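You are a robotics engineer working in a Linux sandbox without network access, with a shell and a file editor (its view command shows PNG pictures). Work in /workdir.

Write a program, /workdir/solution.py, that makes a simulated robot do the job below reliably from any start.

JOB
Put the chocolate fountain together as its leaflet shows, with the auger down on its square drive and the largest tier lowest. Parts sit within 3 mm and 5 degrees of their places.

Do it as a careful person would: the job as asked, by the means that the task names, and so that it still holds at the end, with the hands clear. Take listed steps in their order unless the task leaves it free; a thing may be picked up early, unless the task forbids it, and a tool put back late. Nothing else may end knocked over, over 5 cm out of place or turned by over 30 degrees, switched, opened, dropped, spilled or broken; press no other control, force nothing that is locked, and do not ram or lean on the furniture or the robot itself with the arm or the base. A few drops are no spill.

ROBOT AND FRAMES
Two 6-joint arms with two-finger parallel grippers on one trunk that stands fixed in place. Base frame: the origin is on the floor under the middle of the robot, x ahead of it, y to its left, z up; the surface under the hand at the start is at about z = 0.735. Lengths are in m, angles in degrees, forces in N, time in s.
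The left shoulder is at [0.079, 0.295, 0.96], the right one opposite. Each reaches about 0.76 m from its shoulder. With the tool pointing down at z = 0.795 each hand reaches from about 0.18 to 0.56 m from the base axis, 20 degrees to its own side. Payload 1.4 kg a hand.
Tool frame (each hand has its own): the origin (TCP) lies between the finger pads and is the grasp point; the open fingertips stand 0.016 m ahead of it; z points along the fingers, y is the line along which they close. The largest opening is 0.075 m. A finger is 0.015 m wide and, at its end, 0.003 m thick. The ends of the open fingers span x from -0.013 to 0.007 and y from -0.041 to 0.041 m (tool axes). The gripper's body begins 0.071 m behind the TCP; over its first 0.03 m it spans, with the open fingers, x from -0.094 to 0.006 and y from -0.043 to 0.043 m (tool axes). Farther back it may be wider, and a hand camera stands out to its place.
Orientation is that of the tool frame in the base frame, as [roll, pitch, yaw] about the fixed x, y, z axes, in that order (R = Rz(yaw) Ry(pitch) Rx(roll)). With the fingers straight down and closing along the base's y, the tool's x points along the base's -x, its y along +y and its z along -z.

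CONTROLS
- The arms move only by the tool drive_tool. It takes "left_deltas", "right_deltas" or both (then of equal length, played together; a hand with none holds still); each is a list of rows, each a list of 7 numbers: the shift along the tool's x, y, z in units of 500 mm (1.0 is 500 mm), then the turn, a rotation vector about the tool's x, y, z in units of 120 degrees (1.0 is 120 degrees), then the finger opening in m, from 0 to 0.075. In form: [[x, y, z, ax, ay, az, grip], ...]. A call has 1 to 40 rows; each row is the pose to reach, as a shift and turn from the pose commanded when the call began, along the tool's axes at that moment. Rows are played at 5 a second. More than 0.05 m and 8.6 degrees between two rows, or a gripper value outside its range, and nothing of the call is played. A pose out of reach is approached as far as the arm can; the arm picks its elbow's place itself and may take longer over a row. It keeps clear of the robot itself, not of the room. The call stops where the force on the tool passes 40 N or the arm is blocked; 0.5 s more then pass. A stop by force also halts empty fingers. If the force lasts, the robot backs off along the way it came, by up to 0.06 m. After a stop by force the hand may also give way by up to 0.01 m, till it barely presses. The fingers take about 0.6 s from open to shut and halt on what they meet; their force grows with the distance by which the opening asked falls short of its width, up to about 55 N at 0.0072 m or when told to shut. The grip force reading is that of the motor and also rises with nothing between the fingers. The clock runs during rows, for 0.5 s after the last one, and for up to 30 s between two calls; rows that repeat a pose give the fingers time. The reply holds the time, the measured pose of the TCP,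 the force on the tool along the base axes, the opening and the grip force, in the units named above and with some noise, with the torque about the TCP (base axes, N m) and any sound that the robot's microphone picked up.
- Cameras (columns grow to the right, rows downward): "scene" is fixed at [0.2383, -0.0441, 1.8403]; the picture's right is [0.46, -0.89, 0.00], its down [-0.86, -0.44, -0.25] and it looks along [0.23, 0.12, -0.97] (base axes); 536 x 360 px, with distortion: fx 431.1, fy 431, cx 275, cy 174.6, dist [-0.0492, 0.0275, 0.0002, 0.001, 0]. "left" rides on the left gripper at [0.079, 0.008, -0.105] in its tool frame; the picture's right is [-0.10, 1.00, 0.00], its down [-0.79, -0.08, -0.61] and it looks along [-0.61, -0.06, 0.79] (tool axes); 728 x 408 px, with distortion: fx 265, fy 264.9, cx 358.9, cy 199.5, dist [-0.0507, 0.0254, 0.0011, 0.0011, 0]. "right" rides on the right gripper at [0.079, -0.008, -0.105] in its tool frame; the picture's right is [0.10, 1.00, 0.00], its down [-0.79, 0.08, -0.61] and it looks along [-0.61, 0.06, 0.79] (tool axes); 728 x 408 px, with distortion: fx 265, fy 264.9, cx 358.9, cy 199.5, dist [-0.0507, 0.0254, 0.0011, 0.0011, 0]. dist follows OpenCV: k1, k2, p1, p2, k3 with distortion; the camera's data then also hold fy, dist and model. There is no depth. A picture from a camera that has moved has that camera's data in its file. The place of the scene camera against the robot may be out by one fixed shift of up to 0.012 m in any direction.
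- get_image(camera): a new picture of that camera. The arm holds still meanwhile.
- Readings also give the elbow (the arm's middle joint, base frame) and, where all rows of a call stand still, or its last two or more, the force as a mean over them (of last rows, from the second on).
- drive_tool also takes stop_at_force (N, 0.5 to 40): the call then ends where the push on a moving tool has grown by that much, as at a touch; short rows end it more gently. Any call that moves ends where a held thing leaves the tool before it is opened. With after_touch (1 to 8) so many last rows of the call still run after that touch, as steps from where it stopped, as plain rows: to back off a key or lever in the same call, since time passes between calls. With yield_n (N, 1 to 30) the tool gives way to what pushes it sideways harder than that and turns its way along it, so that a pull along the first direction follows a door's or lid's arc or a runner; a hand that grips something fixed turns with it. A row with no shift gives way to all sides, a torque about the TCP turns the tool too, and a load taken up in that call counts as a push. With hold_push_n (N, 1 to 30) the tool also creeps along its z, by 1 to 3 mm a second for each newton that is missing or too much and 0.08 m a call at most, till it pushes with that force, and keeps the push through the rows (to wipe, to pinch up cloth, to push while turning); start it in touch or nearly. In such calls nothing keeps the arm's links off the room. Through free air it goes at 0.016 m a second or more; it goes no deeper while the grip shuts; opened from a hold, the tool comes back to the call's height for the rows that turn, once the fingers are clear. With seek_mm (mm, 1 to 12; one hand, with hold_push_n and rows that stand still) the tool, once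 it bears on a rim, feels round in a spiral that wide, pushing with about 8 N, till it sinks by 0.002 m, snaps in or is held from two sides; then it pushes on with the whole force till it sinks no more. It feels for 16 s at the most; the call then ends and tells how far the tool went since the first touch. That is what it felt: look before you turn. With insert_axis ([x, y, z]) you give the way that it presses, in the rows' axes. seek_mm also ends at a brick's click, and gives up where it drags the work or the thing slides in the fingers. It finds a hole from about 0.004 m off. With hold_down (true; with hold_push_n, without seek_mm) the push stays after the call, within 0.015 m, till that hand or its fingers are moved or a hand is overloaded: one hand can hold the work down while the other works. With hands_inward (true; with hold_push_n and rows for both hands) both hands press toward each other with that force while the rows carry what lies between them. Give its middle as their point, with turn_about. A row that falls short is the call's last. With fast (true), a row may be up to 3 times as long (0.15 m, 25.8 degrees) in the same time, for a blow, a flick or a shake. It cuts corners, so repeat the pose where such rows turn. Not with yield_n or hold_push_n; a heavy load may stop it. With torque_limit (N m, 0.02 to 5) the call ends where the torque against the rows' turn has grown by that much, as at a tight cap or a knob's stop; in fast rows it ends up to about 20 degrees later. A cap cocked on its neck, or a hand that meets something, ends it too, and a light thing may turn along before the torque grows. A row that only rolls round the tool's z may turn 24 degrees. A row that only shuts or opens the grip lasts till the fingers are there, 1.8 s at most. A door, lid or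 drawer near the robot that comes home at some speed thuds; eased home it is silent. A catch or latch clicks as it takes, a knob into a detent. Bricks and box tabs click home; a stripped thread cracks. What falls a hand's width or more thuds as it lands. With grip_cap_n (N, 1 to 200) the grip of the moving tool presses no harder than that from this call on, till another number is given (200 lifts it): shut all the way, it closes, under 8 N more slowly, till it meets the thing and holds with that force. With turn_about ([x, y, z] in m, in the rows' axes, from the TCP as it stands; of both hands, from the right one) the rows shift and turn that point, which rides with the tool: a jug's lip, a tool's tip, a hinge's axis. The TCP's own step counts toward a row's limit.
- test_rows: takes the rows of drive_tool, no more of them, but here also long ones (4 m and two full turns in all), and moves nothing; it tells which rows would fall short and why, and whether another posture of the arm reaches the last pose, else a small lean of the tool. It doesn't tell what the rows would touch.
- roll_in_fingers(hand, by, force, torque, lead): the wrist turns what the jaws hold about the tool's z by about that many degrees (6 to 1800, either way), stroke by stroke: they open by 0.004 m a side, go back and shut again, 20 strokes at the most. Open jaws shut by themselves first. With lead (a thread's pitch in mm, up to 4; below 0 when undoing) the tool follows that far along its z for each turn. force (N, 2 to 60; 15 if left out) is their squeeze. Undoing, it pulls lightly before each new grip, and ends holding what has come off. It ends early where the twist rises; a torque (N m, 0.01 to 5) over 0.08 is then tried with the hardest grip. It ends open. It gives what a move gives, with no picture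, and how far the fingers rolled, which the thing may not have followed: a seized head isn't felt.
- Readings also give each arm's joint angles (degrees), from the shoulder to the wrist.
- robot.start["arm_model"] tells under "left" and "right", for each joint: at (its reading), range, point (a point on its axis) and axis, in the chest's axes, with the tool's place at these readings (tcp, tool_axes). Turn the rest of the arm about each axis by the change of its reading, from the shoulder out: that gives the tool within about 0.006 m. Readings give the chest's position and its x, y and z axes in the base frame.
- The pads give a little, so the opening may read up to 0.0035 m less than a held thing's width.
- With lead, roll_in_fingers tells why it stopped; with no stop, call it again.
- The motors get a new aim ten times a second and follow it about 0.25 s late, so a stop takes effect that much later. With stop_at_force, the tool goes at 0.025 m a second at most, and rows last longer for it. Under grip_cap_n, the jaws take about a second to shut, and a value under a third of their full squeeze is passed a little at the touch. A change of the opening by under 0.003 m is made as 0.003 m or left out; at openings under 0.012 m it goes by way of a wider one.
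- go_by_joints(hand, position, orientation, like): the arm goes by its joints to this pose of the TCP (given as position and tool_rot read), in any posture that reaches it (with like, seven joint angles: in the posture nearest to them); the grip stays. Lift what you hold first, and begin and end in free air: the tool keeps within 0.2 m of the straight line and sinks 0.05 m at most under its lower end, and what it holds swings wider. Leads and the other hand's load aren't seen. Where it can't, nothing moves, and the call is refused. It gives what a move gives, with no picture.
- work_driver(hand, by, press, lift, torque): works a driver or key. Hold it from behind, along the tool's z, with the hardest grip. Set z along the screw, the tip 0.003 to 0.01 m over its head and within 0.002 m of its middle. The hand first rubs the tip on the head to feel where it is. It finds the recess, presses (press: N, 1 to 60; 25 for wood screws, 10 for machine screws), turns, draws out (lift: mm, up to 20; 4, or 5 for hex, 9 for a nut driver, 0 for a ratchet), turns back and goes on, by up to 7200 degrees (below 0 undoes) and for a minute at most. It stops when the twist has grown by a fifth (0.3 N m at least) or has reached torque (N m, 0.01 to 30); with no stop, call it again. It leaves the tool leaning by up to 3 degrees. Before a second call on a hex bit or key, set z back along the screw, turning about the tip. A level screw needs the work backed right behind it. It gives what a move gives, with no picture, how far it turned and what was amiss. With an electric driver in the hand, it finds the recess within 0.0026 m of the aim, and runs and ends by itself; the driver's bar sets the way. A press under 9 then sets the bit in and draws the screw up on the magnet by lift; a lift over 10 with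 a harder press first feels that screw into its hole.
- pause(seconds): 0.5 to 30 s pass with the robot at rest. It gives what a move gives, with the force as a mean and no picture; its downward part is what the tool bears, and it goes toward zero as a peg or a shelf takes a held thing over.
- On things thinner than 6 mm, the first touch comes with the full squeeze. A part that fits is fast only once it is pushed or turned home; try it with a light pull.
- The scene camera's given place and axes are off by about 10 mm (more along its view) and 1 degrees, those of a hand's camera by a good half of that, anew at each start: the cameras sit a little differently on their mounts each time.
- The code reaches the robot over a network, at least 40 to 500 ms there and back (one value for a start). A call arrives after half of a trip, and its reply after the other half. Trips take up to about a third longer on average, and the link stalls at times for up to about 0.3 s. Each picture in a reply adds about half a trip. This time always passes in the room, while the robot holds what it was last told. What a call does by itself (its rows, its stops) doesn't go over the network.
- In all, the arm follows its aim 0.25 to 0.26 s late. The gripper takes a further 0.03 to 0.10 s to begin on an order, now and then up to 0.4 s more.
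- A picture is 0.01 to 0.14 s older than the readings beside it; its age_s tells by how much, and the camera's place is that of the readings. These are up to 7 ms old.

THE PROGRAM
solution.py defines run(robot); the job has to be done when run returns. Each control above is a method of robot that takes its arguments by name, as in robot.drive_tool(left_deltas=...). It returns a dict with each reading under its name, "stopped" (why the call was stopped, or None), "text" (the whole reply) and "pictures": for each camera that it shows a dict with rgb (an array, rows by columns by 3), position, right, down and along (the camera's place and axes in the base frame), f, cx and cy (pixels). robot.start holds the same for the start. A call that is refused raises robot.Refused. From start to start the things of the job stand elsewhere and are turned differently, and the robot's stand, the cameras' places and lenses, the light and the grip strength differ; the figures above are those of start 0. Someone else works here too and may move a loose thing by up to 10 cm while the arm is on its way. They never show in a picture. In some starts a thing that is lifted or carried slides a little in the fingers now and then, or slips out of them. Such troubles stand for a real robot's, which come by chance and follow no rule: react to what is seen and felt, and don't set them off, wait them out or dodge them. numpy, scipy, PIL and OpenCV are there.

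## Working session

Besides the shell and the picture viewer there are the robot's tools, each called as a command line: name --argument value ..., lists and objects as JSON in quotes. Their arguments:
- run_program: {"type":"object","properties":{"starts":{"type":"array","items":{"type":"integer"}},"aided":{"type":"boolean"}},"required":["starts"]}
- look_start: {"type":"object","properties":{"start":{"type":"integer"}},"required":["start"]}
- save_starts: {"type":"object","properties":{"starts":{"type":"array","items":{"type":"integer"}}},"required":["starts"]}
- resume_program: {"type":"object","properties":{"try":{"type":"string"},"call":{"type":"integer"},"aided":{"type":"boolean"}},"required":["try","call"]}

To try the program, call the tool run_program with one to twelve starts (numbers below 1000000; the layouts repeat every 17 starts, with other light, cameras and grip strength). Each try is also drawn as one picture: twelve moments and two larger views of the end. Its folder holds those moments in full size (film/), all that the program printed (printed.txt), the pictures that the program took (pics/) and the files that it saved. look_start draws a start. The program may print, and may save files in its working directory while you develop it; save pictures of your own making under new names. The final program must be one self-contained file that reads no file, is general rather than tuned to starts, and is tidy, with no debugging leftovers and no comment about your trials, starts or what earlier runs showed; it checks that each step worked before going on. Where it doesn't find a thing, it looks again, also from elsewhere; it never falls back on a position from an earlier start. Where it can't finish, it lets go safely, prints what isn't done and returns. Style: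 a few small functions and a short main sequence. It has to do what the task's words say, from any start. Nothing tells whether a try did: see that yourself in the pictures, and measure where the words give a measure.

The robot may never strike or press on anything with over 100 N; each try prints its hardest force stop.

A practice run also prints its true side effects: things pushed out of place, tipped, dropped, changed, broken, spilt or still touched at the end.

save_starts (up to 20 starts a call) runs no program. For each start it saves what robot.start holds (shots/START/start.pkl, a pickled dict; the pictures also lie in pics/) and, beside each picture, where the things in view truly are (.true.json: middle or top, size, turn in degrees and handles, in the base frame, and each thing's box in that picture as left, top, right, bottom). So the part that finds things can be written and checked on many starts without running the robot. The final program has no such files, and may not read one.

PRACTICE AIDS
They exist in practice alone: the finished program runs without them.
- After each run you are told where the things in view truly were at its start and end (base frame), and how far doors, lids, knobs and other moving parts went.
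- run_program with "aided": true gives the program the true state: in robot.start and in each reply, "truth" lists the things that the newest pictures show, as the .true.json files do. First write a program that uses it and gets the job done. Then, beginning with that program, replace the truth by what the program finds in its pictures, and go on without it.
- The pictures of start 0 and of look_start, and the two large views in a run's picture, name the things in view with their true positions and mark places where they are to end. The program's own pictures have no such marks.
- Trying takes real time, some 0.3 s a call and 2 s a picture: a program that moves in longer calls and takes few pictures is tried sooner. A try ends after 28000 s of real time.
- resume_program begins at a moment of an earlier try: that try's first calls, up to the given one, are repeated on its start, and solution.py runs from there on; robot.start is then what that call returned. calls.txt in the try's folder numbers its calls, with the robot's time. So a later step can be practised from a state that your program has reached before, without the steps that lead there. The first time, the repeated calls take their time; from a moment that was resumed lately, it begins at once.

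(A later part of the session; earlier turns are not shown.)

```bash
cd /workdir && cat src/5_motion.py
```

```text
# ---------------------------------------------------------------- moving

# What each arm's controller keeps out of, going by its own readings.
KEEP_OUT = box((-200, 165), (-465, 465), (788, 880))
FURNITURE = [box((-900, 900), (-1500, 1500), (-200, -12)), box((-167, 167), (-382, 382), (-200, 0))]
LEAFLET = Convex((x, y, z) for x, z in ((183, -12), (340, 255), (520, 255), (520, -12)) for y in (-320, 320))
SHAKE = np.outer([0.6, -0.6, 0.5, -0.5, 0.4, -0.3, 0.2, 0], [0.4, 0.4, 0.4, 1, 1, 1]) * DEG


class Trouble(Exception):
    """A step didn't work out."""


class Obstacles:
    """What an arm has to keep clear of: the furniture, some things, and the other arm in some postures."""

    def __init__(self, world, arm, things=None, other_at=None):
        mat, other = world.mat.at(), world.other(arm)
        self.arm, self.solids = arm, [(inv(mat), solid) for solid in [LEAFLET, *FURNITURE]]
        self.solids += [(arm.root.local @ inv(arm.root.at()), KEEP_OUT), (inv(world.trunk), SHELF)]
        clouds = [apply(T, shape.cloud) for T, shape in things or world.things(arm.held)]
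        for q in [other.joints()] if other_at is None else other_at:
            clouds += [apply(T, body.cloud) for T, body in other.bodies(q, OPEN)]
        self.cloud = np.vstack(clouds)

    def clearance(self, q, gap, load=None):
        """The least distance of the arm, and of a load given as (pose in the hand, shape), from all this."""
        bodies = self.arm.bodies(q, gap)
        if load:
            bodies.append((self.arm.tool(q) @ load[0], load[1].hull))
        own = np.vstack([apply(T, body.corners) for T, body in bodies])
        return min([body.distance(inv(T), self.cloud) for T, body in bodies]
                   + [solid.distance(back, own) for back, solid in self.solids])


def in_steps(arm, corners, shift, turn):
    """Joint angles on straight lines between the corners, at most a shift and a turn of the tool apart."""
    path = []
    for a, b in zip(corners, corners[1:]):
        probes = [arm.tool(q) for q in np.linspace(a, b, 7)]
        moves = 6 * np.array([offset(*pair) for pair in zip(probes, probes[1:])])
        count = max(norm(moves[:, :3], axis=1).max() / shift, norm(moves[:, 3:], axis=1).max() / turn)
        path += list(np.linspace(a, b, int(count) + 2)[1:])
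    return path


def drive(world, arm, corners, pace=0.035):
    """Leads an arm through true joint angles, and checks that it got through and kept its load."""
    aims = [q - arm.droop(q) for q in corners] or [arm.aim]
    aims = in_steps(arm, [arm.aim, *aims], pace, min(7.5, 220 * pace) * DEG)
    for first in range(0, len(aims), 40):
        start, *poses = [arm.chain(q, arm.root.local)[6] for q in [arm.aim, *aims[first:first + 40]]]
        rows, gap = [[*offset(start, T) / np.repeat([0.5, 120 * DEG], 3), arm.grip] for T in poses], arm.gap
        world.read(world.robot.drive_tool(**{arm.side + "_deltas": np.array(rows).tolist()}))
        arm.aim = aims[first:first + 40][-1]
        stopped = world.reply["stopped"] or abs(arm.aim - arm.q).max() > 10 * DEG
        if stopped:
            arm.aim, arm.lead = arm.q, np.zeros(3)
        if arm.held and arm.gap < 0.85 * gap:
            lost, arm.held = arm.held, None
            lost.known = False
            set_grip(world, arm, opening(lost.shape))
            raise Trouble("it slipped out of the fingers")
        if stopped:
            raise Trouble("the arm was stopped on its way")
    if arm.held:
        arm.held.loosen(0.1, 0.1, 0.2)


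def reach(arm, T):
    q = arm.solve(T)
    if q is None:
        raise Trouble("a pose is out of reach")
    return q


def slide(world, arm, T, shake=0.0):
    """Moves the tool along a straight line; a fading shake near the end frees the joints from friction."""
    start = arm.tool(arm.aim + arm.droop(arm.aim))
    way = offset(start, pose(arm.lead) @ T)
    shares = np.linspace(0, 1, max(int(norm(way[:3]) / 0.01) + 2, len(SHAKE)))[1:]
    line = np.array([reach(arm, nudged(start, share * way)) for share in [*shares, 1]])
    line[-len(SHAKE):] += shake * SHAKE
    drive(world, arm, line)


def settle(world, arm, T, within, point=np.zeros(3)):
    """Brings a point of the tool within some mm, by axis, of its place at T. Learns how far the command must lead."""
    for _ in range(4):
        near = norm(offset(arm.at(), T)[:3]) < 0.02
        slide(world, arm, T, shake=1.0)
        miss = apply(T, point) - apply(arm.at(), point)
        if norm(miss / within) < MM:
            break
        arm.lead = np.clip(arm.lead + 0.4 * near * miss * min(within) / within, -8 * MM, 8 * MM)


def back_off(world, arm):
    """Draws an empty hand back along the straight line that leaves it most room."""
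    start, obstacles, options = arm.at(), Obstacles(world, arm), []
    for rise, far in product((0.1, 0.6, 1.5, 100), (0.04, 0.08)):
        way = unit(rise * UP - unit(start[:3, 2] * (1, 1, 0)))
        line = [arm.solve(pose(way * d) @ start) for d in np.linspace(0.01, far, 5)]
        if all(q is not None for q in line):
            options.append((sum(1 / max(obstacles.clearance(q, arm.gap), MM) for q in line), tuple(way * far)))
    if options and obstacles.clearance(arm.joints(), arm.gap) < 0.03:
        slide(world, arm, pose(min(options)[1]) @ start)


def travel(world, arm, T):
    """Takes the tool to a pose by a way that is clear of everything."""
    ends, obstacles = [arm.joints(), reach(arm, T)], Obstacles(world, arm)
    load = arm.held and (inv(arm.at()) @ arm.held.at(), arm.held.shape)
    gap = arm.gap if arm.held else max(arm.gap, arm.grip)
    rooms = [obstacles.clearance(q, gap, load) - 2 * MM for q in ends]

    def clear(q):
        need = min(0.03, *(room + 0.03 * norm(q - end) for room, end in zip(rooms, ends)))
        return obstacles.clearance(q, gap, load) > need

    for attempt in range(600):
        scale = min(1, attempt / 60)
        shifts = [scale * (RANDOM.normal(size=3) * 0.07 * scale + UP * RANDOM.uniform(0, 0.3)) for _ in ends]
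        turns = RANDOM.normal(size=(2, 3)) * 0.3 * scale ** 2
        vias = [arm.solve(pose(shift) @ arm.tool(q) @ pose(turn=turn)) for shift, turn, q in zip(shifts, turns, ends)]
        corners = [q for q in vias if q is not None] + ends[1:]
        if all(map(clear, RANDOM.permutation(in_steps(arm, ends[:1] + corners, 0.02, 5 * DEG)))):
            arm.lead = np.zeros(3)
            return drive(world, arm, corners, 0.028 if arm.held else 0.04)
    raise Trouble("no clear way was found")


def set_grip(world, arm, gap):
    arm.grip = gap
    drive(world, arm, [])


def park(world, arm):
    T = hand_pose((0.30, 0.44 * arm.sign, 1.06), 0, 20 * DEG)
    if norm(offset(arm.at(), T)[:3]) > 0.03:
        travel(world, arm, T)


def hand_pose(point, heading, tilt):
    """The tool at a point, its fingers swung from straight down by tilt toward a heading."""
    return pose(point, UP * heading) @ pose(turn=(0, np.pi - tilt, 0))


def viewpoint(world, arm, points, apart=(), other_at=None, steep=0.6, but=None):
    """The best tool pose, and its merit, from which to see some points, unlike the given ways of looking."""
    target, obstacles, other = points.mean(0), Obstacles(world, arm, other_at=other_at), world.other(arm)
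    blockers = world.things(but) + [b for q in (other_at or [])[:1] for b in other.bodies(q, 0.04)]
    options = []
    for heading, tilt, far, aside in product(range(-180, 180, 15), range(-15, 61, 15), (0.2, 0.25, 0.31), (-0.5, 0, 0.5)):
        T = hand_pose(target, heading * DEG, tilt * DEG)
        way = unit(np.array([-0.36, aside, 1]))
        T = T @ pose(-far * way - arm.camera.local[:3, 3])
        way = T[:3, :3] @ way
        merit = (-3 * far - abs(way[2] + steep) - 0.2 * abs(aside)
                 - sum((unit(way[:2]) @ unit(a[:2])) ** 2 for a in apart))
        options.append((merit, T))
    for merit, T in sorted(options, key=lambda option: -option[0]):
        q = arm.solve(T)
        if (q is not None and arm.room(q) > 5 * DEG and obstacles.clearance(q, OPEN) > 0.035
                and unhidden((T @ arm.camera.local)[:3, 3], points, blockers).mean() > 0.6):
            return merit, T
    return -np.inf, None
```

```bash
cd /workdir && cat src/6_job.py
```

```text
# ---------------------------------------------------------------- planning grips

# Where a part is pinched: height on its axis and width there.
GRIPS = {BASIN: (0.013, 0.040), AUGER: (0.161, 0.0094), TUBE: (0.046, 0.0324), CROWN: (0.017, 0.0558),
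         LARGE: (0.0275, 0.042), MEDIUM: (0.0275, 0.042), SMALL: (0.0275, 0.042)}
# How far above its seat a part meets the boss, drive or spigot that centres it.
GATES = {BASIN: 0.012, AUGER: 0.018, TUBE: 0.01, CROWN: 0.01, LARGE: 0.024, MEDIUM: 0.024, SMALL: 0.024}
# The height of a tube's foot in the fountain at which its bore meets the auger's flight.
FLIGHT_GATE = 0.202
PINCH = 0.011
HOVER = 0.06
TILTS = np.r_[-90:45:5, 45:65:2.5, 65:105:5]


def opening(shape):
    return min(OPEN, GRIPS[shape][1] + 0.023)


def pinches(world, shape, tilts=TILTS):
    """The tool's poses in a part's frame that pinch it, by arm and tilt against the part's axis."""
    height, width = GRIPS[shape]
    grips = {tilt: hand_pose(UP * height, 0, tilt * DEG) @ pose(-UP * PINCH) for tilt in tilts}
    return {(arm, tilt): grip for arm in world.arms for tilt, grip in grips.items()
            if all(finger.distance(inv(grip @ pose((0, side * (width / 2 + MM), 0))), shape.cloud) > 0
                   for side, finger in FINGERS)}


def over(tool, distance):
    """A tool pose raised as steeply as the plane between the fingers allows."""
    return pose(distance * unit(UP - tool[2, 1] * tool[:3, 1])) @ tool


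def stances(world, part, T, grips, ahead=False, lift=HOVER):
    """For each grip, the cost and tool pose of the best way to have a part at pose T and straight above it."""
    obstacles, best = {arm: Obstacles(world, arm, world.things(part, ahead), []) for arm in world.arms}, {}
    for ((arm, tilt), grip), heading in product(grips.items(), range(0, 360, 10 if T[2, 2] > 0.9 else 5)):
        tool = T @ pose(turn=UP * heading * DEG) @ grip
        if tool[2, 2] > -0.3 or arm.solve(tool) is None:
            continue
        qs = [arm.solve(over(tool, height)) for height in (0, 0.04, lift + 5 * MM)]
        if any(q is None for q in qs):
            continue
        key = arm, tilt, heading % 90 * (part.shape is AUGER)
        poor_view = 4 * (tool[2, 0] + 0.4) ** 2 if part.shape is AUGER else (tool[2, 0] + 0.65) ** 2
        cost = 8 * DEG / min(map(arm.room, qs)) + poor_view + 0.4 * (qs[0][0] ** 4 + (qs[0][4] - np.pi / 2) ** 2)
        if cost + 0.32 < best.get(key, [np.inf])[0]:
            room = min(obstacles[arm].clearance(q, opening(part.shape)) for q in qs[:2])
            cost += 0.008 / np.clip(room, MM, 0.025) + max(1 - room / MM, 0)
            if room > -2 * MM and cost < best.get(key, [np.inf])[0]:
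                best[key] = cost, tool
    return best


def effort(world, part, ahead=False):
    """The cost of the easiest way to pick a part up."""
    picks = stances(world, part, part.at(), pinches(world, part.shape), ahead)
    return min((cost for cost, _ in picks.values()), default=np.inf)


def cheapest(picks, puts):
    """Cost, arm and both tool poses of the best grip that serves for picking up and for putting down."""
    moves = [(picks[key][0] + puts[key][0], key[0], picks[key][1], puts[key][1]) for key in picks if key in puts]
    return min(moves, key=lambda move: move[0], default=(np.inf,))


def support(world, part):
    """The part of the fountain whose boss, drive or spigot centres a part."""
    below = [p for p in world.parts if p.placed and p.shape in (BASE, BASIN, TUBE) and p.level < part.level]
    return world.base if part is world.auger else below[-1]


def seat(world, part):
    below = support(world, part)
    return below.at() @ pose(UP * (part.level - below.level), UP * (world.drive_turn or 0))


def on_axis(world, T, within):
    return norm((T - world.base.at())[:2, 3]) < within


def headroom(world, T):
    """How far a part has to rise from pose T to be clear of the things there."""
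    if not on_axis(world, T, 0.03):
        return np.clip(BOARD + 0.14 - T[2, 3], 0, HOVER)
    top = max(0.08, *(p.level + p.shape.height for p in world.parts if p.placed))
    return max(world.base.at()[2, 3] + top + 0.014 - T[2, 3], 0)


def free_spots(world, part):
    """Poses on the board in which a part can be stood, the handiest first."""
    if part.shape is AUGER:
        return [world.mat.at() @ HOLDER[0] @ pose(turn=UP * turn * DEG) for turn in range(0, 90, 15)]
    others = np.vstack([apply(T, shape.cloud) for T, shape in world.things(part)])
    spots = apply(world.mat.at(), RANDOM.uniform(-1, 1, (150, 3)) * np.r_[MAT - 0.6 * part.shape.radius - 0.01, 0])
    room = norm(spots[:, None, :2] - others[::3, :2], axis=2).min(1) - part.shape.radius
    merit = np.minimum(room, 0.07) - 0.5 * abs(spots[:, 0] - 0.42) + RANDOM.uniform(0, 0.04, len(spots))
    spots = [spots[i] for i in np.argsort(-merit) if room[i] > 0.02][:24]
    return [lying(spot, RANDOM.uniform(0, 2 * np.pi)) if part.shape is TUBE and i % 2 else pose(spot)
            for i, spot in enumerate(spots)]


def plan(world, part, picks, mounts):
    """The arm, its poses for picking and putting, and a spot to regrip at, or None if the seat is the better goal."""
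    best = (*cheapest(picks, mounts if part is world.due else {}), None)
    if best[0] > 6:
        mounts = mountings(world, part, pinches(world, part.shape))
        tilts = {key[1] for key in mounts}
        grips = {key[:2]: inv(part.at() @ pose(turn=UP * key[2] * DEG)) @ tool for key, (_, tool) in picks.items()}
        for count, spot in enumerate(free_spots(world, part)):
            move = cheapest(picks, stances(world, part, spot, grips))
            if move[0] < best[0]:
                onward = cheapest(stances(world, part, spot, pinches(world, part.shape, tilts), True), mounts)
                best = min(best, (2 + max(move[0], min(onward[0], 30)), *move[1:], spot), key=lambda m: m[0])
            if best[0] < 5 + count / 2:
                break
    if best[0] == np.inf:
        raise Trouble("no grip was found")
    return best[1:]


def mountings(world, part, grips):
    T = seat(world, part)
    grips = {key: grip for key, grip in grips.items() if grip[2, 0] < -0.15}
    return stances(world, part, T, grips, True, headroom(world, T))


# ---------------------------------------------------------------- the job

SURVEY = [(0.33, 0.42, 1.0, -75, 0), (0.40, 0.14, 1.0, -50, 20), (0.42, 0.30, 1.0, 0, 8),
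          (0.33, 0.25, 1.0, 60, 0), (0.27, 0.22, 1.01, 0, 0)]


def tour(world, arm, stray):
    """Pictures from over an arm's half of the table; the places stray at random by the given measure."""
    park(world, world.other(arm))
    arm.grip = OPEN
    for x, y, z, heading, tilt in SURVEY:
        for scale in np.linspace(stray, 2, 30):
            T = nudged(hand_pose((x, y * arm.sign, z), heading * arm.sign * DEG, tilt * DEG),
                       scale * RANDOM.normal(size=6) * spread(40, 25, 8, 15))
            q = arm.solve(T)
            if q is not None and T[2, 3] > 0.97 and (not world.mat.known or Obstacles(world, arm).clearance(q, OPEN) > 0.035):
                travel(world, arm, T)
                yield world.snap(arm)
                break


def survey(world):
    """Looks over the table with the free hands, and finds the parts that aren't where they were thought to be."""
    views = [view for arm in world.arms if not arm.held for view in tour(world, arm, float(world.mat.known))]
    if not world.mat.known:
        world.calibrate(views)
    for _ in range(3):
        world.review(views)
        if world.known() == world.parts:
            break
        world.find(views)
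    world.review(views, final=True)
    world.stale = False


def measure_drive(world):
    """Finds how the square drive is turned from the edges of its top, at which a free hand looks from above."""
    x, y = np.mgrid[-10:10.1:0.25, -10:10.1:0.25] * MM
    top = np.dstack([x, y, np.full_like(x, 0.08)])
    points = apply(world.base.at(), top[40, 24:57])
    options = [(*viewpoint(world, arm, points, other_at=[], steep=1), arm) for arm in world.arms if not arm.held]
    _, T, arm = max(options, key=lambda option: option[0])
    if T is None:
        raise Trouble("the drive can't be looked at")
    park(world, world.other(arm))
    arm.grip = OPEN
    travel(world, arm, T)
    view = world.look(arm)
    patch = sample(view.rgb, view.project(apply(inv(view.T) @ world.base.at(), top))).mean(2)
    slopes = (np.dstack(np.gradient(patch)) @ (1, 1j))[np.hypot(x, y) < 9 * MM]
    squareness = np.average(np.exp(4j * np.angle(slopes)), weights=abs(slopes) ** 2 + 1e-9)
    if abs(squareness) < 0.25 or not view.match[world.basin] > 0.4:
        world.stale = True
        raise Trouble("the drive's square isn't to be seen")
    world.drive_turn = np.angle(squareness) / 4


def pick(world, part):
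    """Grips a part so that it can go on to its seat, or else to a spot for regripping."""
    grips = pinches(world, part.shape)
    arm, tool, _, _ = plan(world, part, stances(world, part, part.at(), grips), mountings(world, part, grips))
    grip, (height, width) = inv(part.at()) @ tool, GRIPS[part.shape]
    park(world, world.other(arm))
    arm.grip = opening(part.shape)
    travel(world, arm, over(tool, HOVER))
    for above, within in ((0.012, (2.5, 2.5, 3.5)), (0, (1.5, 1.5, 2))):
        if world.look(arm).match[part] < 0.35:
            part.known = False
            raise Trouble("it is no longer where it was")
        if seated(world, part):
            return
        settle(world, arm, over(part.at() @ grip, above), within)
    set_grip(world, arm, 0.0)
    if abs(arm.gap - width) > 4 * MM:
        part.known = False
        set_grip(world, arm, opening(part.shape))
        raise Trouble("the fingers missed it")
    part.take(arm, height)
    world.look(arm)
    if on_axis(world, part.at(), 0.008) and part.at()[2, 2] > np.cos(15 * DEG):
        set_down(world, arm, holding(arm, arm.at(), seat(world, part)))


def holding(arm, tool, T):
    """The pose, near that of tool, at which the held part has the foot and the axis of T."""
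    grip = inv(arm.at()) @ arm.held.at()
    there = tool @ grip
    there = pose(turn=np.cross(there[:3, 2], T[:3, 2])) @ there
    there[:3, 3] = T[:3, 3]
    if arm.held.shape is AUGER:
        there = there @ pose(turn=UP * ((offset(there, T)[5] + np.pi / 4) % (np.pi / 2) - np.pi / 4))
    return there @ inv(grip)


def watchers(world, arm, tool):
    """Brings the free hand to where its camera sees the goal from another side. Gives the arms that see it."""
    other, goal = world.other(arm), world.goal.at()
    sweep = [reach(arm, pose(UP * height) @ tool) for height in np.linspace(0, headroom(world, goal), 3)]
    merit, T = viewpoint(world, other, apply(goal, arm.held.shape.cloud), [tool[:3, 2]], sweep, 0.45, arm.held)
    if merit < -2:
        return [arm]
    other.grip = OPEN
    travel(world, other, T)
    return [arm, other]


def watch(world, part, eyes):
    """Looks at a held part and what it is to go on. Gives its height over the goal."""
    fountain = [p for p in world.parts if p.placed]
    for p in fountain[1:]:
        p.loosen(0.15, 0.05, 0.2)
    views = [world.look(eye) for eye in eyes]
    shares = [view.match[p] for view in views for p in fountain if view.match[p] >= 0]
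    if world.goal.parent and max(shares, default=1) < 0.4:
        world.stale = True
        raise Trouble("the fountain is no longer where it was")
    return (part.at() - world.goal.at())[2, 3]


def track(world, part, height):
    """The pose of a part at a height over the goal. A tube swerves round the top end of the auger's flight."""
    swerve = np.interp(part.level + height - FLIGHT_GATE, (-0.01, -0.002), (0, 2 * MM)) * (part.shape is TUBE)
    return pose(UP * height + swerve * world.auger.at()[:3, 1]) @ world.goal.at()


def descend(world, arm, tool, start, floor, search):
    """Lowers the held part in steps from one height over the goal to another, or till it catches."""
    part, level, lead = arm.held, start, np.zeros(3)
    foot, stray = (inv(arm.at()) @ part.at())[:3, 3], search * RANDOM.normal(size=6) * spread(1, 0, 0, 5)
    settle(world, arm, holding(arm, tool, nudged(track(world, part, level), stray)), (1.2, 1.2, 4), foot)
    while True:
        miss = (part.at() - nudged(track(world, part, level), stray))[:3, 3]
        if level + miss[2] < floor + 1.2 * MM or miss[2] > (10 + 4 * search) * MM:
            return
        lead = np.clip(lead - 0.4 * miss, -4 * MM, 4 * MM) * (1, 1, 0)
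        step = np.interp(norm(miss[:2]) / MM, (1, 2), (5, 2)) * MM + np.clip(start - level - 0.01, 0, 0.013)
        step = min(step, max(level - floor, 3 * MM))
        level, depth = level - step, 0.8 * max(miss[2] - 3 * MM, 0)
        T = pose(lead) @ holding(arm, tool, nudged(track(world, part, level + depth), stray))
        slide(world, arm, arm.pressing(reach(arm, T), depth), shake=0.8)


def lower(world, arm, tool, eyes):
    """Lowers the held part onto the goal, halting for a look above each narrow place.

    Where it catches, it is lifted a little and aimed anew. Once it is well on what centres it, it may sink by itself.
    """
    part, gate = arm.held, GATES[arm.held.shape]
    halts = [gate + 8 * MM] + [FLIGHT_GATE - part.level + 6 * MM] * (part.shape is TUBE)
    height, caught, misses = watch(world, part, eyes), False, 0
    while misses < 8:
        floor = max((halt for halt in halts if halt < height - 0.01), default=0)
        descend(world, arm, tool, height + 5 * MM * caught, floor, np.clip(0.25 * (misses - 1), 0, 1))
        height = watch(world, part, eyes)
        if height < gate + (3 if misses > 0 and part is not world.auger else -5) * MM:
            return
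        caught = height > floor + 4 * MM
        misses += caught
    raise Trouble("it doesn't go down")


def set_down(world, arm, tool, spot=None):
    """Lowers the held part onto its seat, or onto a spot on the board, and lets go of it."""
    part = arm.held
    world.goal.put(*((support(world, part), seat(world, part)) if spot is None else (None, spot)), np.zeros(6))
    eyes = watchers(world, arm, tool) if spot is None else [arm]
    lower(world, arm, tool, eyes)
    part.leave(holding(arm, tool, world.goal.at()) @ inv(arm.at()) @ part.at())
    set_grip(world, arm, opening(part.shape))
    world.look(arm)
    back_off(world, arm)
    part.known = any([world.look(eye).match[part] > 0.4 for eye in eyes])


def carry(world, arm):
    """Puts the held part on its seat; or on the board, if its turn hasn't come or the grip doesn't serve."""
    part, grip = arm.held, inv(arm.held.at()) @ arm.at()
    _, _, tool, spot = plan(world, part, {(arm, 0, 0): (0, arm.at())}, mountings(world, part, {(arm, 0): grip}))
    park(world, world.other(arm))
    travel(world, arm, pose(UP * headroom(world, tool @ inv(grip))) @ tool)
    set_down(world, arm, tool, spot)


def retreat(world, arm):
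    """Takes a hand, with what it holds, into free air."""
    if arm.held:
        slide(world, arm, pose(UP * headroom(world, arm.held.at())) @ arm.at(), shake=0.8)
        world.look(arm)
    else:
        back_off(world, arm)


def seated(world, part):
    """Whether a part is seen on its seat; if so, it counts as a piece of the fountain from now on."""
    T = inv(seat(world, part)) @ part.at()
    if part.known and not part.parent and norm(T[:3, 3] / (6, 6, 2.3)) < MM and T[2, 2] > np.cos(3.5 * DEG):
        T = seat(world, part) @ pose(turn=UP * np.arctan2(T[1, 0], T[0, 0]))
        part.put(world.base, T, spread(0.5, 0.3, 0.3, 3 * (part.shape is AUGER)))
        part.placed = True
    return part.placed


def has_room(world, part):
    """Whether a part stands where the growing fountain leaves room to grip it."""
    if not (part.known and world.base.known) or part.parent:
        return False
    return not on_axis(world, part.at(), 0.2) or effort(world, part, True) <= max(1.8, effort(world, part) + 0.8)


def advance(world, part):
    """Does the next thing that a part needs."""
    holder = next((arm for arm in world.arms if arm.held), None)
    for arm in world.arms:
        retreat(world, arm)
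    if world.stale or not (part.known and world.base.known):
        survey(world)
        if not (part.known and world.base.known):
            raise Trouble("it or the base isn't to be seen")
    elif holder:
        carry(world, holder)
    elif part is world.auger and world.drive_turn is None:
        measure_drive(world)
    else:
        pick(world, part)


def withdraw(world):
    """Stands a part that is still held on the board, and takes both hands clear."""
    world.due = None
    for arm in world.arms:
        retreat(world, arm)
        if arm.held:
            carry(world, arm)
    for arm in world.arms:
        park(world, arm)


def succeeds(step, world, *parts):
    try:
        step(world, *parts)
    except (Trouble, world.robot.Refused) as trouble:
        print(*(part.name + ":" for part in parts), trouble)
        return False
    return True


def persist(world, part, done, patience):
    """Works on a part till done says so or the patience is spent. Gives whether it came about."""
    while not done(world, part):
        if patience <= 0:
            return False
        patience -= 1 if succeeds(advance, world, part) else 3
    return True


def run(robot):
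    world = World(robot)
    for part in world.parts[3:]:
        persist(world, part, has_room, 5)
    for world.due in world.parts[1:]:
        if not persist(world, world.due, seated, 30):
            break
    if not any(succeeds(withdraw, world) for _ in range(3)):
        print("Not done: taking the hands clear")
    missing = [part.name for part in world.parts if not part.placed]
    print("Not done: " + ", ".join(missing) if missing else "The fountain is complete.")
```

```bash
cd /workdir && cat build.sh dev/dbg.py dev/hooks.py dev/st.py dev/sm.sh dev/lg.sh dev/blk.sh dev/ov.py dev/ds.py; ls runs | tail -30
```

```text
#!/bin/bash
cd /workdir; cat src/[1-9]*.py > solution.py
if [ "$1" != final ]; then cat dev/dbg.py dev/hooks.py "$@" >> solution.py; fi
python3 -c "import ast;ast.parse(open('solution.py').read())"
np.set_printoptions(precision=2,suppress=True,linewidth=200)
def draw(w,view,k=1,txt=''):
    im=cv2.resize(np.uint8(view.rgb.clip(0,255)),None,fx=k,fy=k,interpolation=cv2.INTER_CUBIC)
    for p in [w.mat]+w.known():
        T=inv(view.T)@p.at();o=seen_outline(view,p.shape,T,view.hands+w.things(p),4);m=getattr(view,"match",{}).get(p,np.nan)
        col=(0,160,255) if m!=m else (0,255,0) if m>0.4 else (255,0,255)
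        for u in view.project(apply(T,o[:,:3])): cv2.circle(im,tuple(np.round(((u+.5)*k-.5)*16).astype(int)),10,col,-1,cv2.LINE_AA,4)
    im=np.ascontiguousarray(im[::-1,::-1]);cv2.putText(im,str(txt),(5,20),0,0.6,(0,255,255),2)
    return im
def truth_name(p): return {'base':'fountain base'}.get(p.name,'tower tube' if 'tube' in p.name else p.name)


# ---- debug hooks
import pickle,time,traceback,os,builtins
CAP=800
DBG=dict(n=0,calls=0,truth={},t0=time.time())
def log(*a):
    with open('log.txt','a') as f: builtins.print(*a,file=f)
def print(*a):
    log('PRINT',*a);builtins.print(*a)
def note_truth(o,w):
    out=''
    for t in o.get('truth') or []:
        if 'board' in t['name'] or 'leaflet' in t['name']: continue
        k=(t['name'],tuple(t['centre']),t['tilt'],t['yaw'] if t['name'] in('auger','fountain base') else 0)
        if any(a.held and truth_name(a.held)==t['name'] and norm(middle(a.held.at(),a.held.shape)-t['centre'])<0.04 for a in w.arms):
            out='T%s/%d'%((np.array(t['centre'])/MM).round().astype(int),t['tilt'])+('/%d'%k[3] if k[3] else '');continue
        L=DBG['truth'].setdefault(t['name'],[])
        if not any(norm(np.subtract(k[1],j[1]))<0.0019 and abs(k[2]-j[2])<2 and abs(k[3]-j[3])<3 for j in L[-(4 if 'tube' in k[0] else 1):]): L.append(k);log('      TRUTH',*k)
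    return out
_snap=World.snap
def snap(self,arm):
    g=self.robot.get_image;got=[]
    class P:
        def get_image(_,camera): got.append(g(camera=camera));return got[0]
    r=self.robot;self.robot=P();v=_snap(self,arm);self.robot=r;DBG['calls']+=1
    v.n=DBG['n'];DBG['n']+=1;note_truth(got[0],self)
    pickle.dump(dict(side=arm.side,pic=got[0]['pictures'][arm.side],truth=got[0].get('truth'),read={k:x for k,x in self.reply.items() if k not in('pictures','truth','arm_model')},state=dump(self)),open('v%03d.pkl'%v.n,'wb'))
    return v
World.snap=snap
def frames_of(w): return [w.mat,*w.parts,w.goal]
def dump(w):
    F=[None,*w.arms,*frames_of(w)];plain=lambda o:{k:v for k,v in vars(o).items() if v is None or isinstance(v,(np.ndarray,np.generic,float,int,bool,str))}
    return dict(x=w.belief.x.copy(),P=w.belief.P.copy(),calls=DBG['calls'],w=plain(w),parts=[(F.index(p.parent),plain(p)) for p in frames_of(w)],arms=[(F.index(a.held),plain(a)) for a in w.arms])
def restore(w,d):
    F=[None,*w.arms,*frames_of(w)];w.belief.x=d['x'].copy();w.belief.P=d['P'].copy();vars(w).update(d['w'])
    for p,(i,v) in zip(frames_of(w),d['parts']): vars(p).update(v);p.parent=F[i]
    for a,(i,v) in zip(w.arms,d['arms']): vars(a).update(v);a.held=F[i]
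def rel(w,p,G=None):
    G=seat(w,p) if G is None else G;T=inv(G)@p.at();R=G[:3,:3]
    return '%s@%s t%s'%(p.name,(R@T[:3,3]/MM).round(1),((R@T[:3,2])[:2]/DEG).round(1))+(' y%.0f'%(np.arctan2(T[1,0],T[0,0])/DEG) if p.shape is AUGER else '')
_look=World.look
def look(self,arm,*a,**k):
    T0=arm.at();H=[(x,x.held,inv(x.at())@x.held.at()) for x in self.arms if x.held]
    v=_look(self,arm,*a,**k)
    log('    look',v.n,arm.side[0],'c%d'%DBG['calls'],' '.join('%s:%d'%(p.name[:4],m*100) for p,m in v.match.items() if m>=0),'d',((arm.at()-T0)[:3,3]/MM).round(1),*['%s dh%s'%(rel(self,p),(offset(G,inv(x.at())@p.at())[:5]/[MM,MM,MM,DEG,DEG]).round(1)) for x,p,G in H])
    cv2.imwrite('o%03d.jpg'%v.n,draw(self,v,1.5,v.n)[:,:,::-1])
    return v
World.look=look
_init=World.__init__
def init(self,robot):
    class R:
        def __getattr__(_,k): return getattr(robot,k)
        def drive_tool(_,**k): DBG['calls']+=1;return robot.drive_tool(**k)
    _init(self,R())
World.__init__=init
_drive=drive
def drive(world,arm,corners,*a,**k):
    if DBG['calls']>CAP: raise SystemError('cap')
    try: return _drive(world,arm,corners,*a,**k)
    finally:
        o=world.reply
        e=((arm.at()-arm.tool(corners[-1]))[:3,3]/MM+arm.lead/MM).round(1) if len(corners) else ''
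        near=arm.held and norm(arm.held.at()[:2,3]-world.goal.at()[:2,3])<0.03
        log('  drive',arm.side[0],'t%.0f/%.0f'%(o['clock'],time.time()-DBG['t0']),(arm.at()[:3,3]/MM).round().astype(int),'e',e,'L',(arm.lead/MM).round(1),'F',np.round(o[arm.side+'_wrist_force']).astype(int),'g%.1f/%.0f'%(arm.gap/MM,o[arm.side+'_finger_force']),rel(world,arm.held,world.goal.at()) if near else '',note_truth(o,world),('STOP '+o['stopped']) if o['stopped'] else '',*['NOTE '+l for l in o['text'].split('\n') if 'sound' in l or 'short' in l or 'heard' in l])
def traced(name,after=None):
    f=globals()[name]
    def g(*a,**k):
        log(name.upper(),*[getattr(x,'name',getattr(x,'side','')) for x in a[1:]],'c%d'%DBG['calls'],'rt%.0f'%(time.time()-DBG['t0']))
        r=f(*a,**k)
        if after: log(' =',name,after(r,*a))
        return r
    globals()[name]=g
traced('survey',lambda r,w,*a:[(p.name,middle(p.at(),p.shape).round(3).tolist(),round(np.arccos(min(1,p.at()[2,2]))/DEG)) if p.known else p.name+' MISSING' for p in w.parts if not(p.placed and p.parent)])
traced('measure_drive',lambda r,w:w.drive_turn/DEG)
traced('plan',lambda r,w,p,pk,m:(r[0].side,'tilts',[round(np.arctan2(-T[2,0],-T[2,2])/DEG) for T in r[1:3]],'q',[(r[0].solve(T)/DEG).round() for T in r[1:3] if r[0].solve(T) is not None],'cost %.1f'%cheapest(pk,m)[0],'' if r[3] is None else 'STAGE %s'%r[3][:3,2:].T))
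traced('pick');traced('carry');traced('set_down',lambda r,w,*a:[rel(w,p) for p in w.parts if not p.placed][0]);traced('descend');traced('withdraw')
np.set_printoptions(precision=2,suppress=True,linewidth=200)
# loads a recorded state: w,v=loadv(run,n)
import sys,pickle,os,glob
exec(''.join(open(f).read() for f in sorted(glob.glob(os.environ.get("SRC","src")+'/[1-9]*.py')))+open('dev/dbg.py').read()+open('dev/mock.py').read())
h=open('dev/hooks.py').read();exec(h[h.index('def frames_of'):h.index('def rel(')])
sys.path.insert(0,'dev');from show import sheet
class Fake:
    Refused=Mock.Refused
    def __init__(s,e): s.start=e['read'];s.e=e
    def get_image(s,camera): return {'pictures':{camera:s.e['pic']}}
def raw(run,n): return pickle.load(open('runs/%s/v%03d.pkl'%(run,n),'rb'))
def loadv(run,n):
    e=raw(run,n);w=World(Fake(e));restore(w,e['state']);v=w.snap(w.arms[e['side']=='right']);v.n=n;v.truth=e['truth'];w.due=next((p for p in w.parts if not p.placed),None)
    return w,v
def settrunk(w,run):
    tb=[t for n in range(10) for t in raw(run,n)['truth'] if t['name']=='fountain board'][0]
    w.trunk=w.mat.at()@inv(pose((*tb['centre'][:2],BOARD),UP*(tb['yaw']+90)*DEG))
for d in runs/$1*; do echo -n "== ${d##*start} $(grep -o 'rt[0-9]*' $d/log.txt | tail -1) "; grep -E '^[A-Z]' $d/log.txt | grep -v '^PLAN' | sed 's/ c[0-9]* rt.*//; s/DESCEND.*/d/; s/SET_DOWN.*/v/; s/CARRY /:/; s/PICK /| /; s/:left/l/; s/:right/r/; s/PRINT [a-z ]*: /!/; s/it is no longer.*/gone/; s/it slipped.*/slip/; s/it or the.*/unseen/; s/SURVEY/S/; s/MEASURE_DRIVE/M/; s/WITHDRAW/W/; s/PRINT The.*/OK/; s/ tube//; s/ tier//' | tr '\n' ' ' | sed 's/d d/dd/g; s/d d/dd/g; s/ v /:/g'; echo; done
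# lg.sh run from to : log without drive lines unless D=1
f=runs/$1/log.txt; sed -n "/$2/,/${3:-ZZZZ}/p" $f | if [ -z "$D" ]; then grep -v '^  drive' ; else cat; fi | sed 's/  */ /g; s/\[ /[/g' | cut -c1-${W:-170} | head -${N:-100}
blk () 
{ 
    awk -v p="PICK $2" 'index($0,p){f=1} f&&/^SET_DOWN/{g=1} g{print} g&&/ = set_down/{exit}' runs/$1/log.txt | sed 's/  */ /g; s/\[ /[/g; s/ t[0-9]*\/[0-9]* \[[^]]*\]//; s/ g[0-9.]*\/[0-9]*//; s/[a-z]* tube@/@/; s/[a-z]* tier@/@/; s/ drive . //' | cut -c1-190
}
import sys,cv2,numpy as np
sys.path.insert(0,'dev');from show import sheet
run=sys.argv[1];k=float(sys.argv[3]) if len(sys.argv)>3 else 0.667
ims=[cv2.imread(f'{run}/o{i:03d}.jpg') for i in eval(sys.argv[2])]
crop=eval(sys.argv[4]) if len(sys.argv)>4 else (0,0,1092,612)
ims=[cv2.resize(i[crop[1]:crop[3],crop[0]:crop[2],::-1],None,fx=k,fy=k,interpolation=cv2.INTER_AREA if k<1 else cv2.INTER_CUBIC) for i in ims if i is not None]
sheet(ims,max(1,min(len(ims),1500//ims[0].shape[1])))
# summary of every descent: start > end positions
import sys,re,glob
for f in sorted(glob.glob('runs/%s*/log.txt'%sys.argv[1])):
    t=open(f).read();print(f.split('/')[1])
    for blk in t.split('\nSET_DOWN')[1:]:
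        blk=blk.split(' = set_down')[0];D=blk.split('\nDESCEND')[1:];o=[];name=''
        for d in D:
            P=re.findall(r'  drive .*?([a-z ]+)@\[([^\]]*)\]',d.split('    look')[0])
            if P: name=P[0][0];p=[list(map(float,x[1].split())) for x in P];L=re.findall(r'look.*?@\[([^\]]*)\]',d)[:2];l=list(map(float,L[-1].split())) if L else p[-1];o.append('%.0f>%.0f(%.0f,%.0f)'%(p[0][2],l[2],l[0],l[1]))
        if len(D)>=int(sys.argv[2])+('tube' in name): print('  ',name.strip(),' '.join(o))
008_start4
008_start5
008_start8
009_start11
010_start11
011_start11
012_start20
012_start23
012_start26
012_start33
013_start36
013_start37
013_start39
013_start40
013_start41
013_start44
013_start48
013_start50
014_start36
014_start50
014_start51
014_start52
014_start55
014_start59
014_start60
014_start62
014_start63
014_start64
014_start66
014_start67
```

```bash
cd /workdir && bash dev/sm.sh 014 2>&1 | cut -c1-220 | head -120; cat dev/mkresume.py
```

```text
== 36 rt1945 S S | basin l:dd M | auger l:d | lower l:dd | lower l:ddd | large r:dd | middle l:ddd | medium r:dd | upper l:ddd | small r:dd | crown r:d W OK 
== 50 rt2192 S | basin l:dd M | auger r:d | lower r:ddd | large r:ddd | middle r:ddd | medium r:ddd | upper !slip S !unseen S !unseen S !unseen S !unseen S !unseen S !unseen S !unseen S !unseen S !unseen W PRINT Not done
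== 51 rt2132 S | basin l:dd M | auger l:d | lower l:dddd | large r !slip S | large r:ddd | middle l:ddd | medium l:dd | upper l:ddd | small r:ddd | crown l:dd | crown:d W OK 
== 52 rt1545 S | basin l:dd M | auger l:d | lower l:ddd | large r:dd | middle l:ddd | medium r:dd | upper l:ddd | small !gone S | small r:dd | crown r:d W OK 
== 55 rt1817 S | basin l:dd M | auger l:d | lower r:ddd | large r:ddd | middle l:ddd | medium r:dd | upper l:ddd | upper l:ddd | small r:dd | crown r:d W OK 
== 59 rt2324 S | basin l:dd S M | auger l:d | lower l:dddd | large !gone S | large !gone S | large !gone S | large !gone S | large !gone S | large !gone S | large r:dd | middle l:ddd | medium l:dd | upper l:ddd | small r
== 60 rt2159 S S !unseen S !unseen | basin l !slip S | basin l:dd M | auger r:d | lower r:ddd | large r:dd | middle r:ddd | medium r:ddd | upper r:ddd | small r:dd | crown r:d W OK 
== 62 rt1872 S | basin l:dd M | auger l:d | lower l:ddd | large r:ddd | middle !gone S | middle l:ddd | medium r:dd | upper l:ddd | small r !slip S | small r:dd | crown r:dd W OK 
== 63 rt1657 S | basin l:dd M | auger l:d | lower r:dddd | large r:dd | middle l:dddd | medium l:dd | upper l:ddd | small r:dd | crown r:d W OK 
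== 64 rt2233 S | basin l:dd M | auger l:dd | lower r:ddd | large r:dd | middle r:ddd | medium r:dd | upper l:ddd | small r:ddd | small !gone S !unseen S !unseen S !unseen S !unseen S !unseen S !unseen S !unseen S !unseen
== 66 rt2163 S | basin l:dd M | auger l:d | lower r:dddd | large r:dd | middle l:ddd | medium r:dd | upper r:ddd | small r:dd | crown r !slip S | crown r:dd W OK 
== 67 rt2308 S | basin l:dd S M | auger r:d | lower r:ddd | large r:ddd | middle r:ddd | medium r:dd | upper l:ddd | upper r:ddd | small r:dd | crown !slip S | crown r:dd W OK 
import sys,pickle,base64,zlib
e=pickle.load(open('runs/%s/v%03d.pkl'%(sys.argv[1],int(sys.argv[2])),'rb'));d=e['state']
open('tmp/state.py','w').write('import base64,zlib\nSTATE=pickle.loads(zlib.decompress(base64.b64decode(%r)))\n'%base64.b64encode(zlib.compress(pickle.dumps(d)))+'''def resumed(robot):
    w=World(robot);restore(w,STATE);DBG['calls']=STATE['calls'];DBG['n']=%d;return w
'''%(int(sys.argv[2])+1))
print('call',d['calls'])
```

```bash
cd /workdir && . dev/blk.sh; blk 014_start64 'small tier'; awk '/PICK small tier/{n++} n==2' runs/014_start64/log.txt | sed 's/  */ /g' | cut -c1-200 | head -30; python3 dev/ds.py 014 3
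```

```text
SET_DOWN right c345 rt1486
e [-0.6 1. 0.6] L [0. 0. 0.] F [1 -1 2] T[431 -8 1006]/1 
 look 112 r c347 medi:81 uppe:93 smal:83 mat:99 d [-0.5 0.3 -0.5] @[-1.1 -0.1 53.3] t[0.9 1. ] dh[-0.1 -0.1 0. -0.1 0.1]
 look 113 l c348 basi:100 larg:63 medi:82 uppe:88 smal:86 mat:99 d [-0.6 -0.4 -0.2] @[-0.8 0.2 53.1] t[0.8 1. ] dh[-0. -0.2 -0.1 -0.1 0.1]
DESCEND right c348 rt1496
e [-0.1 0.2 0.7] L [0. 0. 0.] F [0 0 0] @[-0.2 0.3 53.8] t[0. -0.1] T[431 -7 1008]/0 
e [-0.8 0.1 0.2] L [0. 0. 0.] F [2 1 0] @[-0.8 -0. 48.4] t[0. 0.1] T[431 -7 1001]/0 
e [-0.2 0.9 1.3] L [0. 0. 0.] F [0 0 0] @[0.2 0.8 44.4] t[-0.1 -0.1] T[431 -7 998]/0 
e [-1.3 1.5 0.5] L [0. 0. 0.] F [2 2 0] @[-1. 1. 38.6] t[-0. 0.1] T[431 -8 992]/0 
e [-0.8 -0.8 0.1] L [0. 0. 0.] F [0 -1 -2] @[-0.2 -1.7 32. ] t[0.2 0.2] T[430 -8 985]/0 
 look 114 r c354 medi:80 uppe:97 smal:81 mat:100 d [-0.9 1.2 0.2] @[-1.1 -0.3 32.3] t[0.1 0.1] dh[-0.1 -0. 0. -0. 0.1]
 look 115 l c355 basi:100 larg:68 medi:78 uppe:98 smal:89 mat:99 d [0.5 0.7 -0. ] @[-1.1 -0.5 32.3] t[0.1 0.2] dh[0. 0.1 0. 0. 0. ]
DESCEND right c355 rt1519
e [-0.7 0.5 0.2] L [0. 0. 0.] F [-1 0 -2] @[-0.8 0.5 32.4] t[0. 0.1] T[431 -8 985]/0 
e [-1.1 0.4 -0.9] L [0. 0. 0.] F [0 1 0] @[-0.9 0.2 26.3] t[0.2 0.1] T[432 -9 979]/0 
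e [0.2 -0.2 0.1] L [0. 0. 0.] F [0 1 0] @[0.8 -0.5 22.4] t[0. 0.] T[432 -9 975]/0 
e [0.9 1.4 2.9] L [0. 0. 0.] F [-1 -2 -1] @[1.4 1.6 20.2] t[-0.3 -0.5] T[433 -7 974]/2 
 TRUTH tower tube (0.434, -0.006, 0.949) 1 0
 TRUTH medium tier (0.434, -0.006, 0.903) 1 0
e [3.4 4.8 10.3] L [0. 0. 0.] F [0 0 2] @[4.1 5. 20.9] t[-1.5 -1.5] T[435 -5 974]/3 
 TRUTH tower tube (0.433, -0.007, 0.899) 1 0
 look 116 r c361 medi:79 uppe:88 smal:80 mat:99 d [0.5 -0.4 0.6] @[0.7 0.6 21.4] t[2.1 2. ] dh[0.3 2.5 0.1 5. -0.8]
 look 117 l c362 basi:100 larg:68 medi:61 smal:86 mat:98 d [0. 0.1 -0.1] @[1.9 1.7 20.9] t[2. 1.9] dh[-0.1 -0.8 -0.1 -0.2 0. ]
DESCEND right c362 rt1562
e [-0.5 -0.4 -2.9] L [0. 0. 0.] F [2 0 0] @[-0.8 -0.8 22.8] t[0.5 0.6] T[432 -7 976]/2 
e [0.2 0.1 -2.3] L [0.3 0.3 0.4] F [-1 -1 0] @[0.1 -0.1 23.6] t[0.2 0.4] T[432 -6 977]/1 
e [0.4 0.7 0.9] L [0.3 0.3 0.4] F [0 0 0] @[0.3 0.7 21.8] t[0.1 0.1] T[433 -6 975]/1 
e [1.3 2.8 4.8] L [0.3 0.3 0.4] F [1 1 1] @[1.6 2.9 20.9] t[-0.7 -0.4] T[434 -5 974]/3 
e [3.3 3.6 6.4] L [0.3 0.3 0.4] F [0 0 2] @[2.2 1.9 20.5] t[-0.7 -0.5] T[434 -5 974]/3 
e [4.5 4.6 10. ] L [0.3 0.3 0.4] F [0 0 1] @[2.1 1.8 20.1] t[-1. -0.7] T[434 -5 974]/3 
 look 118 r c369 medi:84 uppe:93 smal:71 mat:100 d [0.1 0.5 0.8] @[1.8 1.9 21. ] t[-0.1 0.3] dh[0.1 0.5 0.1 1.5 -0.2]
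 look 119 l c370 basi:100 larg:67 medi:74 smal:89 mat:100 d [0. 0. 0.] @[1.6 1.7 20.9] t[0.1 0.5] dh[0.1 0.3 -0. 0.3 0. ]
 TRUTH small tier (0.432, -0.008, 0.971) 13 0
e L [0.3 0.3 0.4] F [0 1 -1] 
 look 120 r c372 medi:64 uppe:25 smal:44 mat:100 d [-0.1 0.1 0. ]
e [-0.3 1. -1. ] L [0.3 0.3 0.4] F [-1 -1 -1] 
 look 121 r c374 smal:31 mat:100 d [0.7 -0.3 0.5]
 look 122 l c375 basi:100 larg:67 medi:76 smal:55 mat:99 d [0.2 -0.4 1.3]
 = set_down @[-0.7 6.5 21.7] t[1.2 0.7]
PICK small tier c375 rt1654
PLAN small tier c375 rt1656
 = plan ('left', 'tilts', [52, 53], 'q', [array([ 34., 11., 103., 17., 70., -13.]), array([ 38., 11., 109., 9., 82., -5.])], 'cost 1.7', '')
 drive r t742/1662 [ 302 -438 1058] e [ 1.6 2.3 -1.6] L [0. 0. 0.] F [0 0 0] g65.1/0 
 drive l t744/1663 [ 423 7 1052] e [-4. 0.6 -0.8] L [0. 0. 0.] F [-1 1 0] g65.1/0 
 look 123 l c378 smal:36 mat:92 d [-0. -0.3 0.3]
 drive l t747/1667 [ 425 6 1007] e [-1.8 0.1 1.9] L [0. 0. 0.] F [-2 1 -1] g65.1/0 
 look 124 l c380 medi:80 uppe:82 smal:31 mat:99 d [-1. 0.3 -0.8]
PRINT small tier: it is no longer where it was
 drive l t751/1671 [ 389 62 1049] e [ 1.2 -2.3 1.2] L [0. 0. 0.] F [0 0 0] g65.1/0 
SURVEY c381 rt1672
 drive l t754/1675 [273 440 997] e [ 0.3 -1. -0.7] L [0. 0. 0.] F [ 0 0 -1] g74.9/0 
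 drive l t757/1678 [352 158 974] e [-1.5 2.3 -2. ] L [0. 0. 0.] F [-1 2 0] g74.9/0 
 drive l t760/1682 [364 245 994] e [-0.6 -1. -0.6] L [0. 0. 0.] F [-2 -1 -1] g74.9/0 
 drive l t763/1685 [372 255 988] e [-1.4 -1.5 -0.8] L [0. 0. 0.] F [3 0 1] g74.9/0 
 drive l t766/1688 [272 238 989] e [ 0.7 -0.8 -1.6] L [0. 0. 0.] F [1 0 0] g74.9/0 
 drive l t769/1692 [ 299 440 1057] e [-1.2 -0.3 -3. ] L [0. 0. 0.] F [0 0 0] g74.9/0 
 drive r t772/1694 [ 349 -414 1019] e [-0.6 0.2 0.6] L [0. 0. 0.] F [2 0 2] g74.9/0 
 drive r t775/1698 [ 379 -134 1022] e [-2. 0.2 -0.2] L [0. 0. 0.] F [-2 -2 -1] g74.9/0 
 drive r t778/1701 [ 426 -203 1026] e [-0.9 1.7 -0.1] L [0. 0. 0.] F [-1 0 0] g74.9/0 
 drive r t780/1704 [ 367 -271 998] e [-0.8 2.4 -1.5] L [0. 0. 0.] F [1 0 1] g74.9/0 
 drive r t782/1707 [ 259 -221 978] e [-0.5 0.4 -0.5] L [0. 0. 0.] F [0 0 0] g74.9/0 
 = survey [('base', [0.43, -0.009, 0.778], 0), 'small tier MISSING', ('crown', [0.292, -0.065, 0.759], 0)]
PRINT small tier: it or the base isn't to be seen
SURVEY c402 rt1723
 drive r t798/1735 [ 301 -435 1060] e [ 1. 5.4 -0.1] L [0. 0. 0.] F [-1 1 0] g74.9/0 
 drive l t801/1737 [ 266 455 1018] e [-0.6 -1.5 0.3] L [0. 0. 0.] F [-1 0 -1] g74.9/0 
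 drive l t805/1741 [ 316 108 1005] e [-0.8 2.8 1. ] L [0. 0. 0.] F [ 0 -1 0] g74.9/0 
 drive l t808/1745 [434 250 997] e [-1.1 -1.1 0.8] L [0. 0. 0.] F [-1 1 -1] g74.9/0 
 drive l t811/1748 [400 246 985] e [ 0.6 -1.9 0.5] L [0. 0. 0.] F [ 1 -1 0] g74.9/0 
014_start36
014_start50
   large tier 158>31(-1,-0) 29>22(2,1) 22>0(2,1)
   medium tier 107>32(-0,-0) 32>21(5,4) 22>20(2,2)
014_start51
   lower tube 179>134(0,2) 133>19(1,-0) 16>8(1,-1) 8>10(2,-1)
   large tier 144>29(0,1) 24>24(4,2) 23>5(-1,-1)
   small tier 49>32(-1,-0) 30>21(2,2) 22>0(2,2)
014_start52
014_start55
   large tier 154>31(-1,1) 29>20(0,-0) 23>21(0,0)
014_start59
   lower tube 172>135(-1,0) 134>92(2,-4) 95>26(2,-2) 26>9(1,-0)
   small tier 53>30(-0,0) 26>21(0,1) 20>22(1,1)
   crown 30>19(1,-0) 18>11(2,2) 16>1(-1,-0)
014_start60
   medium tier 99>30(-1,-0) 26>21(1,0) 20>0(1,1)
014_start62
   large tier 155>32(-1,1) 29>21(1,2) 22>1(0,1)
014_start63
   lower tube 181>135(-1,3) 133>17(-0,0) 17>8(1,0) 10>0(0,0)
   middle tube 126>86(-0,2) 85>16(-0,0) 16>8(1,-0) 9>0(1,-0)
014_start64
   small tier 54>32(-1,-0) 32>21(2,2) 23>21(2,2)
014_start66
   lower tube 175>133(-1,2) 133>17(0,0) 16>9(1,1) 10>11(3,2)
014_start67
   large tier 151>30(-0,-0) 29>21(1,1) 22>6(-1,-1)
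```

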